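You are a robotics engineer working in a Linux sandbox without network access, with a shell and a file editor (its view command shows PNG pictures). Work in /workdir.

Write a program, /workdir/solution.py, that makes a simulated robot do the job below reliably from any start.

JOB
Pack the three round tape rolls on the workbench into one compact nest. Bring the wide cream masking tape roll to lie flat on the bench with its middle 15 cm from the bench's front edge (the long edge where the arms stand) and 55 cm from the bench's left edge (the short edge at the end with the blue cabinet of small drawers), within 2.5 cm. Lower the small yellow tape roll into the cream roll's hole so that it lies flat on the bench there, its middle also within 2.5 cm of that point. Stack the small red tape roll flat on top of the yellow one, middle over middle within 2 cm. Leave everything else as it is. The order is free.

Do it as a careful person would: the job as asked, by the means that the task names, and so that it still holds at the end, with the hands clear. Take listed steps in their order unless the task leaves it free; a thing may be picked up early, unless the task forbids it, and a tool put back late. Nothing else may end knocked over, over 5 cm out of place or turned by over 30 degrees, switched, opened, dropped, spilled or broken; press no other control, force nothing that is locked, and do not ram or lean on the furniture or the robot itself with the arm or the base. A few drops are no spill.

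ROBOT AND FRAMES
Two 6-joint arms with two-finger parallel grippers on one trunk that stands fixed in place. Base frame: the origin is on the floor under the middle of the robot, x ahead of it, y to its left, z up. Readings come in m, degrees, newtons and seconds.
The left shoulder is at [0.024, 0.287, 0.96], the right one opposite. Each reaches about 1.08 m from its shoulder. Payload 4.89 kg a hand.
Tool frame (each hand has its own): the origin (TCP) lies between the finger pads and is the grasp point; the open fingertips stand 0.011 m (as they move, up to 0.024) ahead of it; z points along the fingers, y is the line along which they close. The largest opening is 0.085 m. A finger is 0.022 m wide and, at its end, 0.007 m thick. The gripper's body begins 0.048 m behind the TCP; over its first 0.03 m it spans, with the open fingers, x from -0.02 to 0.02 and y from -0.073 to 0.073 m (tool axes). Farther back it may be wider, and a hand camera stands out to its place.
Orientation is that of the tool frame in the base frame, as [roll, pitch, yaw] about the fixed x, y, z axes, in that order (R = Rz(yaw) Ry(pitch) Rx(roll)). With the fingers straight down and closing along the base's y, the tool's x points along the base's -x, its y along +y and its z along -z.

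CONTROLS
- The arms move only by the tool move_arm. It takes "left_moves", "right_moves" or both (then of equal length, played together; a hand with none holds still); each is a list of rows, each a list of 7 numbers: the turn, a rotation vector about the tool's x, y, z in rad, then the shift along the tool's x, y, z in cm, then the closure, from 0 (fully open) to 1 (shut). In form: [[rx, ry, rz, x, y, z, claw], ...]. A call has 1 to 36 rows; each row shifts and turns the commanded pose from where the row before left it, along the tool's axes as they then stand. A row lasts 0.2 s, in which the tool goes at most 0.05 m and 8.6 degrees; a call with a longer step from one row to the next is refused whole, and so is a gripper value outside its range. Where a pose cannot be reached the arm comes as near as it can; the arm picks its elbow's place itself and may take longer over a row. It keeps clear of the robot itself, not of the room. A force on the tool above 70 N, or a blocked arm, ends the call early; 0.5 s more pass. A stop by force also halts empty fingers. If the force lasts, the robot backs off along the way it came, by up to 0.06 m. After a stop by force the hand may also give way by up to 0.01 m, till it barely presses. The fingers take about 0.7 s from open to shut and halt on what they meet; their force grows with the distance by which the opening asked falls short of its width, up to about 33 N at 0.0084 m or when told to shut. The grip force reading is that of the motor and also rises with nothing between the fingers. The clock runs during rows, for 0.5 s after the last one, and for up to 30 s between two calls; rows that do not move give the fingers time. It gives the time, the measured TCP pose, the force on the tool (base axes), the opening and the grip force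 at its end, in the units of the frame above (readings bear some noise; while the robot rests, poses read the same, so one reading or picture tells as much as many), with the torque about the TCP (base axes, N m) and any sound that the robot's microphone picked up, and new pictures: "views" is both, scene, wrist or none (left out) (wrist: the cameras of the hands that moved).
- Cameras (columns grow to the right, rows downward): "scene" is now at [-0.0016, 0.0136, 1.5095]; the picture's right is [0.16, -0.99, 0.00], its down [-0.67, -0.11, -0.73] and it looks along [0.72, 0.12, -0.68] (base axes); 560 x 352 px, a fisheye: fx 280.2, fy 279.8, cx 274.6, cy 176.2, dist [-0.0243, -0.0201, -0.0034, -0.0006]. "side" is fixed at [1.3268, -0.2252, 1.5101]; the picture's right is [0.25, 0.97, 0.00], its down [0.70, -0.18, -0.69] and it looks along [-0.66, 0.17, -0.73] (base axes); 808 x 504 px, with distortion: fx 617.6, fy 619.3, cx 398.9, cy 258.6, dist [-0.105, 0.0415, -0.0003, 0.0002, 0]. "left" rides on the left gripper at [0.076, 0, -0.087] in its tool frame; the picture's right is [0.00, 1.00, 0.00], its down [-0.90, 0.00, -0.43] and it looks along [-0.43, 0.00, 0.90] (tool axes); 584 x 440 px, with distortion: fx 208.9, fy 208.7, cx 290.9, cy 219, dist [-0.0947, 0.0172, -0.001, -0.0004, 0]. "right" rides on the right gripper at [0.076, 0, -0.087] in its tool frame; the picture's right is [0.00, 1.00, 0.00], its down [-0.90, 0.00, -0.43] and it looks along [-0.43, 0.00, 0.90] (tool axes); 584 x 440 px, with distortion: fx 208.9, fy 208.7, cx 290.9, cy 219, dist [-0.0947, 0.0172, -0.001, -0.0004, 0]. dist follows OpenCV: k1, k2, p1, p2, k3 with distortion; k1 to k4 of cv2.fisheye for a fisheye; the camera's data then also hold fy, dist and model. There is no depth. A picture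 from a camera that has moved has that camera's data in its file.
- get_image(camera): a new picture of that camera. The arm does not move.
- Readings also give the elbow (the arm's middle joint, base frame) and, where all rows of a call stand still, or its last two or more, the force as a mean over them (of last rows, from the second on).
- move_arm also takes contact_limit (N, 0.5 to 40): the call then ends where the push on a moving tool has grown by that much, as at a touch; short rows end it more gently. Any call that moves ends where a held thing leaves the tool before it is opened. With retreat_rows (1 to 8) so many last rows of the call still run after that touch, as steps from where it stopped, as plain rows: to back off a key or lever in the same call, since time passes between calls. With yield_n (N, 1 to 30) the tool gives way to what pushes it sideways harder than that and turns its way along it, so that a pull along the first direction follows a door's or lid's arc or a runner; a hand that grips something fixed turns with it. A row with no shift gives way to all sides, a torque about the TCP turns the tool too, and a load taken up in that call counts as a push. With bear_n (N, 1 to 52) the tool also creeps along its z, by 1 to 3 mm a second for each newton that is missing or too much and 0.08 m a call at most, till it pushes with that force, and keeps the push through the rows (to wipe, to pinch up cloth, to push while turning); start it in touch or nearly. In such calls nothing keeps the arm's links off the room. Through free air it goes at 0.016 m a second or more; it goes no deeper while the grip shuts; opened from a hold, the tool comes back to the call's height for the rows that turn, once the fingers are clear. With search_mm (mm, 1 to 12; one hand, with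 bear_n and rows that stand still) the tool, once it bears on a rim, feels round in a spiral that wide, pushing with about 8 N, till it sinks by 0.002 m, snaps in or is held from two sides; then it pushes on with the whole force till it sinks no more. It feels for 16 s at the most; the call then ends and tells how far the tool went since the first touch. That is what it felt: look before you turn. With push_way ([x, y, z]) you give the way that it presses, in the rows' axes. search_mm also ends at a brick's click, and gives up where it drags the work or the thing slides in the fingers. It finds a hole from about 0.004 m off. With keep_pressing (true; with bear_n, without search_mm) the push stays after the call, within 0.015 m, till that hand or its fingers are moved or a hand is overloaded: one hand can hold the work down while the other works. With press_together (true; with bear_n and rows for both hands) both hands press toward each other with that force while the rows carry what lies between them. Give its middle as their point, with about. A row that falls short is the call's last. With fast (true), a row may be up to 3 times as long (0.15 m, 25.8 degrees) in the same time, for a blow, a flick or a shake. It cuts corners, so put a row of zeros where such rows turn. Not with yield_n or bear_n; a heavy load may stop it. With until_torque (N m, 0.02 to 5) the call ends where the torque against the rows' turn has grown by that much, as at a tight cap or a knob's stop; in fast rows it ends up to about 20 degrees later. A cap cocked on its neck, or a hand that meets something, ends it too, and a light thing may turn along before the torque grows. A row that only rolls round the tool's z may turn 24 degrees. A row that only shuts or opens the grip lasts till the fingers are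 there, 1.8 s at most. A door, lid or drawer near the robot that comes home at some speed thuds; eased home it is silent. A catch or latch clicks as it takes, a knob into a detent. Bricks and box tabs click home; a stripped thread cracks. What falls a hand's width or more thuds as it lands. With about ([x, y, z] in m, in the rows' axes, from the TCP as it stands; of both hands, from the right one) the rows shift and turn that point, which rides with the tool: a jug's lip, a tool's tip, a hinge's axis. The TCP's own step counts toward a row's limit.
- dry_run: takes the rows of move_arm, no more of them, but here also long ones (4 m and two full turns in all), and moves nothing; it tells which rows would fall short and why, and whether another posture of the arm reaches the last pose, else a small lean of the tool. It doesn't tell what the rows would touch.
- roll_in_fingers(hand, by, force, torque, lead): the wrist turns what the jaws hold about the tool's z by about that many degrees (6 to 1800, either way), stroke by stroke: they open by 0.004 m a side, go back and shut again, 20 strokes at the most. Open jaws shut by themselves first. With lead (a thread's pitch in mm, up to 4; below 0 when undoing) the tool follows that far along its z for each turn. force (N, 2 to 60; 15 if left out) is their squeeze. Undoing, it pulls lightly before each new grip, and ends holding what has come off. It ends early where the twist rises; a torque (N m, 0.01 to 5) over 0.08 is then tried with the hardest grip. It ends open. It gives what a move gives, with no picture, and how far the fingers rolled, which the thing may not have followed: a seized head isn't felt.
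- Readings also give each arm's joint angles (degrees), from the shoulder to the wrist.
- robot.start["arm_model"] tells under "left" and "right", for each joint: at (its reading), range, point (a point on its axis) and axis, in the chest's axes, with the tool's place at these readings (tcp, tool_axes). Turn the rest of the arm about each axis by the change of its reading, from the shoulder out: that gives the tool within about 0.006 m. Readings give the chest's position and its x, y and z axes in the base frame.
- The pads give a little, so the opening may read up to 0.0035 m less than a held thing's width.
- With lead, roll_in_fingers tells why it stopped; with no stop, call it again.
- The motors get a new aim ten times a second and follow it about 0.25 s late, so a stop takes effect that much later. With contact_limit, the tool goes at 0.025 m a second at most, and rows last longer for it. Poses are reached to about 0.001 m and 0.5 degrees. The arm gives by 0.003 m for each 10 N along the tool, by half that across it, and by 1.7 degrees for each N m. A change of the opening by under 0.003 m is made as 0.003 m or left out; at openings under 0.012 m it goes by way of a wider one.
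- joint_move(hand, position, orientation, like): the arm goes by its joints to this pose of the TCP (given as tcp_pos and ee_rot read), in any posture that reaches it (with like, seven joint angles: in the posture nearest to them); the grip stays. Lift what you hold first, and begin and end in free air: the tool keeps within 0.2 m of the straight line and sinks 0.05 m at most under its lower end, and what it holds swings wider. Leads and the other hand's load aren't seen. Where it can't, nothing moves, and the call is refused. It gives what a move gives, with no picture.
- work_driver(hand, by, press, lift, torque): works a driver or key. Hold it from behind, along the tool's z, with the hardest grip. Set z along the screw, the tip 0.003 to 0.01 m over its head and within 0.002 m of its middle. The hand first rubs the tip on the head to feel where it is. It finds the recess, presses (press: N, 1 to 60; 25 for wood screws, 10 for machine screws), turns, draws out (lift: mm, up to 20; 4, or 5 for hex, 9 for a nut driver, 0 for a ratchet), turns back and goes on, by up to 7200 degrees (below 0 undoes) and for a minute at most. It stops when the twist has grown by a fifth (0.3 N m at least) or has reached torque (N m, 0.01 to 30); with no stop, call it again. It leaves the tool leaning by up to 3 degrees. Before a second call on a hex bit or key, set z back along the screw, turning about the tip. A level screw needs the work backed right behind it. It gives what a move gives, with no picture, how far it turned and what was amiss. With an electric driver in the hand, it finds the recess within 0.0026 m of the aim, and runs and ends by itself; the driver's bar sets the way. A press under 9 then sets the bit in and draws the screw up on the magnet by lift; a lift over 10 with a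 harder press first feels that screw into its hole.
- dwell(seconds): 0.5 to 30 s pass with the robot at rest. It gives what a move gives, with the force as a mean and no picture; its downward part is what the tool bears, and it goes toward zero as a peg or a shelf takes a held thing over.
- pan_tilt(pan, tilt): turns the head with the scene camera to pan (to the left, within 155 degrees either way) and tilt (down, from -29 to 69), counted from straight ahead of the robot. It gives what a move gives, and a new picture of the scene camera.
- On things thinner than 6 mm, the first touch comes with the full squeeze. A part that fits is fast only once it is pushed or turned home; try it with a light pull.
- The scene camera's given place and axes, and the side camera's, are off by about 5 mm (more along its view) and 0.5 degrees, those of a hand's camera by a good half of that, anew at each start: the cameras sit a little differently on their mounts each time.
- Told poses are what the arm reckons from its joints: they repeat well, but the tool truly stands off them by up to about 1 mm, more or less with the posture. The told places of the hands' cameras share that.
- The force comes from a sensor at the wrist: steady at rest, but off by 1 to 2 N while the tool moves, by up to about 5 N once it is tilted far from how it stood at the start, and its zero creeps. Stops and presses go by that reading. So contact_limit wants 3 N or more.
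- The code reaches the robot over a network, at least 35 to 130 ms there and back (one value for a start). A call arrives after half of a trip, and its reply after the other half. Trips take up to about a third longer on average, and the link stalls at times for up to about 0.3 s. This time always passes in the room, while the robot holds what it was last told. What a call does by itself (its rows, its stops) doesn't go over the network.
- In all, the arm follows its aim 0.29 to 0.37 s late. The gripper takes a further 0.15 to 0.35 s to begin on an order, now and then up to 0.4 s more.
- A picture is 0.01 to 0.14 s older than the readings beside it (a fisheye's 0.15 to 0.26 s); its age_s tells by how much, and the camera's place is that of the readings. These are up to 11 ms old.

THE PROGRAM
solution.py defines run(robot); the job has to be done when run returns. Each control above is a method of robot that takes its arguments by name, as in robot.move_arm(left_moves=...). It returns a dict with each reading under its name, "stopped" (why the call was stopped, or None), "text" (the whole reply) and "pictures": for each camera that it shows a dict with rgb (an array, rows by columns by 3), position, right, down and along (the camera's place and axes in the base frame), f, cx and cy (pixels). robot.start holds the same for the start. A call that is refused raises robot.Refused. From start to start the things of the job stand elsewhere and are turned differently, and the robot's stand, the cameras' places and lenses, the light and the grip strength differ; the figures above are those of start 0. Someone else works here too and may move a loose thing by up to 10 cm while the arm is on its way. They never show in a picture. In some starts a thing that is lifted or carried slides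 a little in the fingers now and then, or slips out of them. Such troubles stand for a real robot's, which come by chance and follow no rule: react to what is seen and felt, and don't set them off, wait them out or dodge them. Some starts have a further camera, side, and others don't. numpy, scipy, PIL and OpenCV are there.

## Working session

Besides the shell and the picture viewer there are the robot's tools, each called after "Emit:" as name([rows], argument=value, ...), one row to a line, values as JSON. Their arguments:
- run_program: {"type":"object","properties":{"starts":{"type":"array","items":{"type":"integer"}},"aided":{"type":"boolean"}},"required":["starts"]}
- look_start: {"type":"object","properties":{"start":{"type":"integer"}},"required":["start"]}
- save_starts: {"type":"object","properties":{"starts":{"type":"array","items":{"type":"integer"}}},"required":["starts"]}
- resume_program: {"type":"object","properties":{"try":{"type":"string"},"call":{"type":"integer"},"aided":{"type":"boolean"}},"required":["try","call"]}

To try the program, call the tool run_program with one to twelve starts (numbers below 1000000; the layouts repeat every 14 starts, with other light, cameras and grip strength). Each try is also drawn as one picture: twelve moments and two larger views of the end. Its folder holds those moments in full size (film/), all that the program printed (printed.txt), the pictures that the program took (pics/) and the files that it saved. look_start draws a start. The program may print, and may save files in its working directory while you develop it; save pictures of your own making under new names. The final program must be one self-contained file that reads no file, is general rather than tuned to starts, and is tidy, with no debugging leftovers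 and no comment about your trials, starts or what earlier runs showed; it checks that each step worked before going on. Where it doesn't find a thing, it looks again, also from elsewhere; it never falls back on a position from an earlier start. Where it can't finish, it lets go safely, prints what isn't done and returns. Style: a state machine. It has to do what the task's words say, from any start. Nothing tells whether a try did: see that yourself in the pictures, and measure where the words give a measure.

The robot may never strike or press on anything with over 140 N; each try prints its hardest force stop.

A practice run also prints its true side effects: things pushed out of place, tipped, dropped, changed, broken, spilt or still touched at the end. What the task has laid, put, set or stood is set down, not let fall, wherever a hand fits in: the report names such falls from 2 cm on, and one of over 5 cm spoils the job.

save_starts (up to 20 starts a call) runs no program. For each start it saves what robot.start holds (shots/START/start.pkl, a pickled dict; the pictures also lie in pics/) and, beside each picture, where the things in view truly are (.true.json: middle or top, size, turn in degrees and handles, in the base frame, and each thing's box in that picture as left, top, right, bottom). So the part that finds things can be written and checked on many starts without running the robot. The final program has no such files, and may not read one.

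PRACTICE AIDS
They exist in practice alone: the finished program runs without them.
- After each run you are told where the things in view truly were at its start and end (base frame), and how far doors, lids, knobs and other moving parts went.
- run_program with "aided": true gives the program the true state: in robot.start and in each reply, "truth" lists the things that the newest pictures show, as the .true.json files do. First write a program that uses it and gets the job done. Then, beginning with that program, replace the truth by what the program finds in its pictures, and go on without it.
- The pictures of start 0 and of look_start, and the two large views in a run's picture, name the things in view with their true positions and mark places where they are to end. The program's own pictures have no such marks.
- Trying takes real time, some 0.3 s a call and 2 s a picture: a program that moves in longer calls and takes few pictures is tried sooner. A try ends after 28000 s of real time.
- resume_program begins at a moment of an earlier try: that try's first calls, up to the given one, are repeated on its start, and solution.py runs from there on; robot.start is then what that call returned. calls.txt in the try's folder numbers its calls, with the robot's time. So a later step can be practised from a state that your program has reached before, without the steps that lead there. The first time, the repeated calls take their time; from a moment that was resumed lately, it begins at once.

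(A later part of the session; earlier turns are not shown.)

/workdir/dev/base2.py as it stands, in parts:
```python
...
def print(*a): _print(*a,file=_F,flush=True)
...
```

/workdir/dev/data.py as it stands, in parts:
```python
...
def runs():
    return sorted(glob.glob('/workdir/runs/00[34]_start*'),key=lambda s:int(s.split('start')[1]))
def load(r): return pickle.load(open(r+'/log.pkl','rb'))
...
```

```bash
cd /workdir; cat dev/base2.py; cat dev/e3.py; cat dev/data.py; cat dev/ev.py; cat dev/ev_find.py
```

```text
import pickle
import numpy as np
from scipy.spatial.transform import Rotation as Rot

_F=open('log.txt','w')
_print=print
def print(*a): _print(*a,file=_F,flush=True)
class Slip(Exception): pass
def down(yaw=0.0, lean=0.0):
    return Rot.from_euler('z', yaw, degrees=True) * Rot.from_euler('y', 180 - lean, degrees=True)

class Arm:
    def __init__(s, robot, name, st):
        s.r, s.n, s.st, s.claw = robot, name, st, 0.0
    @property
    def p(s): return np.array(s.st['last'][s.n + '_tcp_pos'])
    @property
    def R(s): return Rot.from_euler('xyz', s.st['last'][s.n + '_ee_rot'], degrees=True)
    def rows(s, p, R, step=0.04, claw=None):
        p0, R0 = s.p, s.R
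        rv = (R0.inv() * R).as_rotvec()
        n = int(max(1, np.ceil(np.linalg.norm(p - p0) / step), np.ceil(np.linalg.norm(rv) / 0.14)))
        out = []
        for i in range(n):
            Ri = R0 * Rot.from_rotvec(rv * i / n)
            out.append([*(rv / n), *(Ri.inv().apply((p - p0) / n) * 100), s.claw if claw is None else claw])
        return [[float(v) for v in r] for r in out]
    def call(s, rows, **kw):
        r = s.r.move_arm(**{s.n + '_moves': rows}, **kw)
        s.st['last'] = r
        return r
    def go(s, p, R=None, step=0.04, hold=1, tag='', **kw):
        p = np.array(p, float); R = s.R if R is None else R
        r = s.call(s.rows(p, R, step) + [[0, 0, 0, 0, 0, 0, s.claw]] * hold, **kw)
        print(tag, s.n, 'go', p.round(4), 'err', ((s.p - p) * 1000).round(1), 'rot', np.degrees((R.inv() * s.R).magnitude()).round(2),
              'F', r[s.n + '_contact_force'], 'w', r[s.n + '_width'], r[s.n + '_finger_force'], r['stopped'], 't', r['time'])
        if r['stopped'] and 'left the tool' in r['stopped']:
            print(r['text']); raise Slip()
        return r
    def grip(s, claw, **kw):
        s.claw = claw
        r = s.call([[0, 0, 0, 0, 0, 0, claw]] * 2, **kw)
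        print(s.n, 'grip', claw, 'w', r[s.n + '_width'], r[s.n + '_finger_force'], 'F', r[s.n + '_contact_force'], s.p, r['stopped'], 't', r['time'])
        return r
Z=0.78
def tip(w): return np.sqrt(0.0572**2-(w/2-0.006)**2)-0.0329
LOG=[]
def run(robot):
    st = {'last': robot.start}
    L, Rr = Arm(robot, 'left', st), Arm(robot, 'right', st)
    pos={}; tilt={}
    def upd(r,tag=''):
        small=[t for t in r['truth'] if t['name']=='insulating tape']
        for t in r['truth']:
            if t['name']=='masking tape': pos['cream']=np.array(t['centre']); tilt['cream']=t['tilt']
            if t['name'].startswith('workbench'): pos['goal']=np.array(t['top'])+[0.02,0.3,0]
        if 'yellow' not in pos:
            small.sort(key=lambda t:t['centre'][1]); pos['red'],pos['yellow']=[np.array(t['centre']) for t in small]
        elif len(small)==2:
            a,b=[np.array(t['centre']) for t in small]
            d=lambda u,v:min(np.linalg.norm(u-v),0.05)
            if d(a,pos['red'])+d(b,pos['yellow'])>d(b,pos['red'])+d(a,pos['yellow']): small=small[::-1]
            for k,t in zip(('red','yellow'),small): pos[k]=np.array(t['centre']); tilt[k]=t['tilt']
        elif len(small)==1:
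            k=cur[0] if cur[0]!='cream' else 'yellow'
            other='red' if k=='yellow' else 'yellow'
            if np.linalg.norm(pos[other]-small[0]['centre'])<0.004: k=other
            pos[k]=np.array(small[0]['centre']); tilt[k]=small[0]['tilt']
        if r['pictures']:
            LOG.append(dict(tag=tag,r={k:v for k,v in r.items() if k not in('truth','text')},pos={k:v.copy() for k,v in pos.items()},tilt=dict(tilt),truth=r['truth']))
        return r
    cur=['cream']
    def rel(A,k,tag):
        print('   ',tag,k,'at',pos[k],'tilt',tilt.get(k),'in tool',(A.R.inv().apply(pos[k]-A.p)*1000).round(1))
    def reach(A,p):
        return np.hypot(p[0]-0.06,p[1]-(0.42 if A is L else -0.42))
    def pick(A,k,wall,h):
        cur[0]=k
        H={'cream':0.025}.get(k,0.019); rw={'cream':0.046}.get(k,0.0213)
        def plan():
            c=pos[k].copy(); base=np.array([0.06,0.42 if A is L else -0.42])
            az=np.degrees(np.arctan2(*(c[:2]-base)[::-1])); lean=0
            yaw=az
            if wall:
                yaw=az+90 if A is L else az-90
                p=c-rw*np.array([np.cos(np.radians(az)),np.sin(np.radians(az)),0])
                if reach(A,p)>0.895:
                    yaw=az; lean=25; p=c+rw*down(yaw).apply([0,1,0])
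            else:
                p=c.copy()
                if reach(A,p)>0.89: lean=20
            R=down(yaw,lean)
            p[2]=Z+h+0.011*np.sin(np.radians(lean))
            p=p-R.apply([0,0,tip(0.02 if wall else 0.062)])
            return p,R
        for attempt in range(3):
            p,R=plan(); A.claw=(1-(0.036 if k!='cream' else 0.046)/0.085) if wall else 0
            c0=pos[k].copy()
            upd(A.go(p+[0,0,0.07],R,views='wrist',tag='hover'),'hover')
            if np.linalg.norm(c0-pos[k])>0.003: print('MOVED',k,c0,pos[k]); continue
            upd(A.go(p+[0,0,0.032],R,views='wrist',tag='low'),'low')
            if np.linalg.norm(c0-pos[k])>0.003: print('MOVED',k,c0,pos[k]); continue
            break
        r=A.go(p,R,step=0.004,contact_limit=5,tag='down')
        upd(A.grip(1.0,views='wrist'),'gripped'); rel(A,k,'gripped')
        upd(A.go(A.p+[0,0,0.04],R,step=0.015,views='wrist',tag='lift'),'lifted'); rel(A,k,'lifted')
    def carry(A,k,xy,R=None):
        R=A.R if R is None else R
        for i in range(2):
            off=R.apply(A.R.inv().apply(pos[k]-A.p))
            p=np.array([xy[0]-off[0],xy[1]-off[1],A.p[2]])
            if i and np.linalg.norm(p-A.p)<0.002: break
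            upd(A.go(p,R,step=0.025,views='wrist',tag='carry'),'carried'); rel(A,k,'carried')
    def release(A,k,by):
        w=st['last'][A.n+'_width']
        upd(A.grip(max(0,1-(w+by)/0.085),views='wrist'),'released'); rel(A,k,'released')
        upd(A.go(A.p+[0,0,0.06],step=0.015,views='wrist',tag='up'),'up'); rel(A,k,'up')
    def setdown(A,k,dz):
        A.go(A.p-[0,0,dz],step=0.004,contact_limit=4,tag='set')
    def turned(A,by): return Rot.from_euler('z',by,degrees=True)*A.R
    try:
        upd(robot.start,'start')
        upd(robot.pan_tilt(pan=0,tilt=42),'head')
        goal=pos['goal']; relay=goal+[-0.07,0,0]; relay[1]=0
        rows=[L.rows(np.array([0.72,0.52,1.02]),down()),Rr.rows(np.array([0.70,-0.3,1.0]),down())]
        n=max(map(len,rows))+1
        rows=[r+[[0]*7]*(n-len(r)) for r in rows]
        st['last']=upd(robot.move_arm(left_moves=rows[0],right_moves=rows[1],views='both'),'survey')
        upd(L.go([goal[0]-0.03,goal[1]+0.33,0.98],down(),views='wrist'),'corner')
        Rr.go([0.6,-0.45,1.0],down())
        def attempt(A,k,f):
            for i in range(3):
                try:
                    f(); return
                except Slip:
                    print('SLIP',k); upd(st['last'],'slip')
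                    A.claw=0
                    upd(A.go(A.p+[0,0,0.07],views='both'),'afterslip'); print('   after slip',pos,tilt)
        def f():
            c=pos['cream']
            pick(L,'cream',True,0.004); carry(L,'cream',goal); setdown(L,'cream',0.05); release(L,'cream',0.02)
        attempt(L,'cream',f)
        for k in ('yellow','red'):
            L.go([0.68,0.35,0.95],down())
            def f():
                pick(Rr,k,False,0.003); carry(Rr,k,relay); setdown(Rr,k,0.05); release(Rr,k,0.03)
            attempt(Rr,k,f)
            Rr.go([0.68,-0.35,0.95],down())
            def f():
                pick(L,k,k=='yellow',0.007 if k=='yellow' else 0.009)
                c=pos['cream'].copy()
                carry(L,k,c)
                if k=='yellow':
                    dz=pos[k][2]-0.0095-(Z+0.021)
                    setdown(L,k,dz)
                    d=pos[k]*0+L.R.apply([0,1,0]); d*=np.sign(d@(c-L.p))
                    upd(L.go(L.p+d*0.007,step=0.003,views='wrist',tag='shift'),'shift'); print('cream',pos['cream']-c, pos[k]-c)
                    setdown(L,k,0.03); release(L,k,0.005); print('cream',pos['cream']-c, pos[k]-c)
                else:
                    setdown(L,k,0.05); release(L,k,0.03); print('cream',pos['cream']-c, pos[k]-c)
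            attempt(L,k,f)
            L.claw=0
            upd(L.go(goal+[0,0,0.12],down(),views='wrist'),'check')
        upd(L.go([0.68,0.4,0.97],down(),views='both'),'end')
    finally:
        pickle.dump(LOG,open('log.pkl','wb'))
import pickle,glob,numpy as np,cv2
from scipy.spatial.transform import Rotation as Rot
def runs():
    return sorted(glob.glob('/workdir/runs/00[34]_start*'),key=lambda s:int(s.split('start')[1]))
def load(r): return pickle.load(open(r+'/log.pkl','rb'))
def proj(p,X):
    R=np.array([p['right'],p['down'],p['along']]); Y=(X-p['position'])@R.T
    K=np.array([[p['f'],0,p['cx']],[0,p['fy'],p['cy']],[0,0,1.]])
    if p['model']=='fisheye': return cv2.fisheye.projectPoints(Y.reshape(-1,1,3),np.zeros(3),np.zeros(3),K,p['dist'])[0].reshape(-1,2)
    return cv2.projectPoints(Y,np.zeros(3),np.zeros(3),K,np.array(p['dist'],float))[0].reshape(-1,2)
from data import *
from p1_vision import *
ID=Pose(np.zeros(3),Rotation.identity())
KN={k.name:k for k in KINDS}
def tool(r,h): return Pose(np.array(r[h+'_tcp_pos']),Rotation.from_euler('xyz',r[h+'_ee_rot'],degrees=True))
def mkview(r,h,me=ID): return View(r['pictures'][h],tool(r,h),r[h+'_width'],me)
def truths(e):
    out={}
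    for t in e['truth']:
        if 'tape' not in t['name']: continue
        c=np.array(t['centre']); k='cream' if 'mask' in t['name'] else min(('red','yellow'),key=lambda k:np.linalg.norm(e['pos'][k]-c))
        if abs(c[2]-0.78-KN[k].height/2)<0.0007: c[2]=0.78+KN[k].height/2
        out[k]=(c,t['tilt'])
    return out
from ev import *
import time,sys,collections
stat=collections.defaultdict(list); t0=time.time(); n=0
for r in runs():
    L=load(r); me={}
    for h in('left','right'):
        me[h]=measure_mount_error(mkview(L[2]['r'],h))
    strip=[t for t in L[0]['truth'] if t['name'].startswith('workb')][0]['top']
    for i,e in enumerate(L):
        for h in('left','right'):
            if h not in e['r']['pictures']: continue
            v=mkview(e['r'],h,me[h]); T=truths(e); found={}; n+=1
            if e['tag'] in('survey','corner','end','start') and h=='left':
                f,l=find_bench_edges(v,0.78)
                g=np.array([strip[0]+0.02,strip[1]+0.3,0.78])
                stat['edge',e['tag']].append((None if f is None else round((f.inside(g)-0.15)*1e3),None if l is None else round((l.inside(g)-0.55)*1e3)))
            for k in KINDS:
                roll=find_roll(v,k,None,list(found.values()),0.78)
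                tr=Roll(k,T[k.name][0],UP) if k.name in T else Roll(k,e['pos'][k.name],UP)
                X,_=tr.outline(v.camera.position); vis=v.sees(X,[Roll(KN[o],c,UP) for o,(c,t) in T.items() if o!=k.name]).mean()
                rng=np.linalg.norm(tr.centre-v.camera.position)
                if roll is None:
                    if vis>0.5 and rng<0.45 and k.name in T: print('miss',r[-7:],i,e['tag'],h,k.name,round(vis,2),round(rng,2))
                    continue
                found[k]=roll; err=(roll.centre-tr.centre)*1e3
                if np.linalg.norm(err)>max(5,rng*25) and rng<0.45 or np.linalg.norm(err)>40: print('off',r[-7:],i,e['tag'],h,k.name,err.round(1),round(roll.tilt),round(v.score,2),round(vis,2),round(rng,2))
                held=e['tag'] in('lifted','carried','gripped','shift') and np.linalg.norm(tr.centre-v.tool.position)<0.056
                stat[k.name,'held' if held else 'near' if rng<0.24 else 'mid' if rng<0.4 else 'far'].append([*err,roll.tilt,v.score])
for k,v in sorted(stat.items()):
    if k[0]=='edge': print(k,v); continue
    v=np.array(v); print(k,len(v),'med',np.median(v,0).round(2),'p95',np.percentile(abs(v[:,:4]),95,axis=0).round(1),'score p5',np.percentile(v[:,4],5).round(2))
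print((time.time()-t0)/n)
```

```bash
cd /workdir; cat dev/ev_cream.py; cat dev/mont.py; ls runs; nproc; python3 -c "import scipy,cv2,numpy;print(scipy.__version__,cv2.__version__,numpy.__version__)"
```

```text
from ev import *
import p1_vision as V, collections
data=[]
for r in runs():
    L=load(r); me=measure_mount_error(mkview(L[2]['r'],'left'))
    for e in L:
        if 'left' not in e['r']['pictures'] or e['tag'] not in('hover','low','up','check','lifted','carried'): continue
        T=truths(e)
        if 'cream' not in T: continue
        v=mkview(e['r'],'left',me); tr=Roll(CREAM,T['cream'][0],UP); oth=[Roll(KN[o],c,UP) for o,(c,t) in T.items() if o!='cream']
        if np.linalg.norm(tr.centre-v.camera.position)>0.22 or v.sees(tr.outline(v.camera.position)[0],oth).mean()<0.3: continue
        data.append((v,tr,oth,T['cream'][0][2]>0.8))
def mk(full):
    def outline(self,eye):
        kind=self.kind; face=self.axis; spokes=turn_between(UP,face).apply(heading(np.arange(0,360,5.0))); tg=np.cross(face,spokes); lift=face*kind.height/2
        wall=spokes@(eye-self.centre)>kind.outer; sharp=~wall|full
        return np.vstack([(self.centre+spokes*kind.outer+lift)[sharp],self.centre+spokes*kind.core+lift]),np.vstack([tg[sharp],-tg])
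    return outline
def maps(v,mode):
    R,G,B=(cv2.GaussianBlur(v.picture['rgb'].astype(np.float32),(0,0),0.8)+8).transpose(2,0,1)
    w=v.wood>0; k=np.median((B/R)[w]); p=(B-R*k)/(B+15)/0.2; b=np.minimum(B,R)/np.median(B[w])/1.4
    if mode=='a': return np.clip(p,0,1.2)*(p<2.2)
    if mode=='b': return np.clip(p,0,1.2)*(p<2.2)*b
    if mode=='c': return np.clip(p,0,1.2)*(p<2.2)*b*b
    if mode=='d': return np.clip(p,0,1.2)*(p<2.2)*0.5+np.log(b)
    if mode=='e': return np.clip(p,0,1.2)*(p<2.2)*0.5+2*np.log(b)
    if mode=='f': return np.clip(p,0.3,0.9)*(p<2.2)*b*1.5
for mode,full,core in (('a',False,.0394),('b',False,.0394),('b',True,.0394),('c',True,.0394),('d',True,.0394),('d',True,.0388),('e',True,.0385),('e',True,.038),('f',True,.0394)):
    Roll.outline=mk(full); K=replace(CREAM,core=core); out=collections.defaultdict(list)
    for v,tr,oth,held in data:
        v.likeness[K]=maps(v,mode); roll,s=fit_roll(v,Roll(K,tr.centre+[0.003,-0.002,0.002],UP),oth)
        out[held].append([np.linalg.norm((roll.centre-tr.centre)[:2])*1e3,(roll.centre-tr.centre)[2]*1e3,roll.tilt,s])
    print(mode,full,core,*[f"| {len(o)} med {np.median(o,0).round(2)} p95 {np.percentile(np.abs(o)[:,:3],95,axis=0).round(1)} s5 {np.percentile(np.array(o)[:,3],5):.2f}" for h,o in sorted(out.items())])
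import sys
from PIL import Image, ImageDraw
def mont(out, files, cols=3, crop=None, scale=1):
    ims=[Image.open(f).convert('RGB') for f in files]
    if crop: ims=[i.crop(crop) for i in ims]
    if scale!=1: ims=[i.resize((int(i.width*scale),int(i.height*scale)),Image.LANCZOS) for i in ims]
    w=max(i.width for i in ims);h=max(i.height for i in ims)
    W=Image.new('RGB',(w*cols,h*((len(ims)+cols-1)//cols)))
    for k,(i,f) in enumerate(zip(ims,files)):
        ImageDraw.Draw(i).text((3,3),f.split('/')[-1],fill=(0,255,0))
        W.paste(i,(w*(k%cols),h*(k//cols)))
    W.save(out)
if __name__=='__main__':
    mont(sys.argv[1],sys.argv[3:],int(sys.argv[2]))
002_start0
003_start0
003_start1
003_start2
004_start10
004_start12
004_start13
004_start3
004_start4
004_start5
004_start6
004_start9
2
1.16.1 4.12.0 2.3.5
```

View /workdir/start0/pics/000_scene.png

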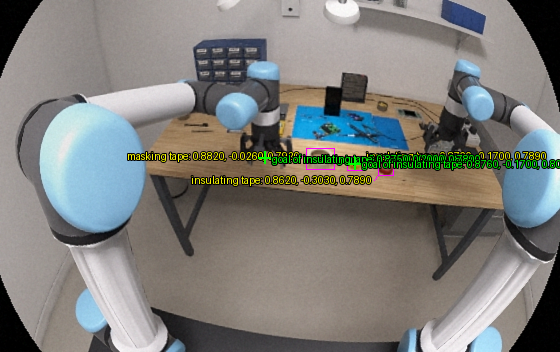

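```bash
cd /workdir; ls runs/004_start3/pics | head -80 | tr '\n' ' '; cat > dev/show.py <<'E'
from ev import *
import sys
from PIL import Image
L=load(runs()[int(sys.argv[1])])
sel=[(i,h) for i,e in enumerate(L) for h in('left','right') if h in e['r']['pictures'] and e['tag'] in sys.argv[2].split(',')]
ims=[L[i]['r']['pictures'][h]['rgb'] for i,h in sel][:6]
while len(ims)%3: ims.append(ims[0]*0)
Image.fromarray(np.vstack([np.hstack(ims[i:i+3]) for i in range(0,len(ims),3)])).save('/workdir/pics/m.png')
print([(i,h,L[i]['tag']) for i,h in sel])
E
cd dev; python3 show.py 3 survey,corner,check,end
```

```text
000_left.json 000_left.png 000_right.json 000_right.png 000_scene.json 000_scene.png 000_side.json 000_side.png 001_scene.json 001_scene.png 002_left.json 002_left.png 002_right.json 002_right.png 002_scene.json 002_scene.png 003_left.json 003_left.png 005_left.json 005_left.png 007_left.json 007_left.png 009_left.json 009_left.png 011_left.json 011_left.png 012_left.json 012_left.png 015_left.json 015_left.png 016_left.json 016_left.png 019_right.json 019_right.png 020_right.json 020_right.png 023_right.json 023_right.png 024_right.json 024_right.png 025_right.json 025_right.png 028_right.json 028_right.png 029_right.json 029_right.png 032_left.json 032_left.png 034_left.json 034_left.png 036_left.json 036_left.png 038_left.json 038_left.png 039_left.json 039_left.png 042_left.json 042_left.png 044_left.json 044_left.png 045_left.json 045_left.png 047_left.json 047_left.png 049_right.json 049_right.png 051_right.json 051_right.png 053_right.json 053_right.png 055_right.json 055_right.png 056_right.json 056_right.png 059_right.json 059_right.png 060_right.json 060_right.png 063_left.json 063_left.png [(2, 'left', 'survey'), (2, 'right', 'survey'), (3, 'left', 'corner'),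 (26, 'left', 'check'), (41, 'left', 'check'), (42, 'left', 'end')]
```

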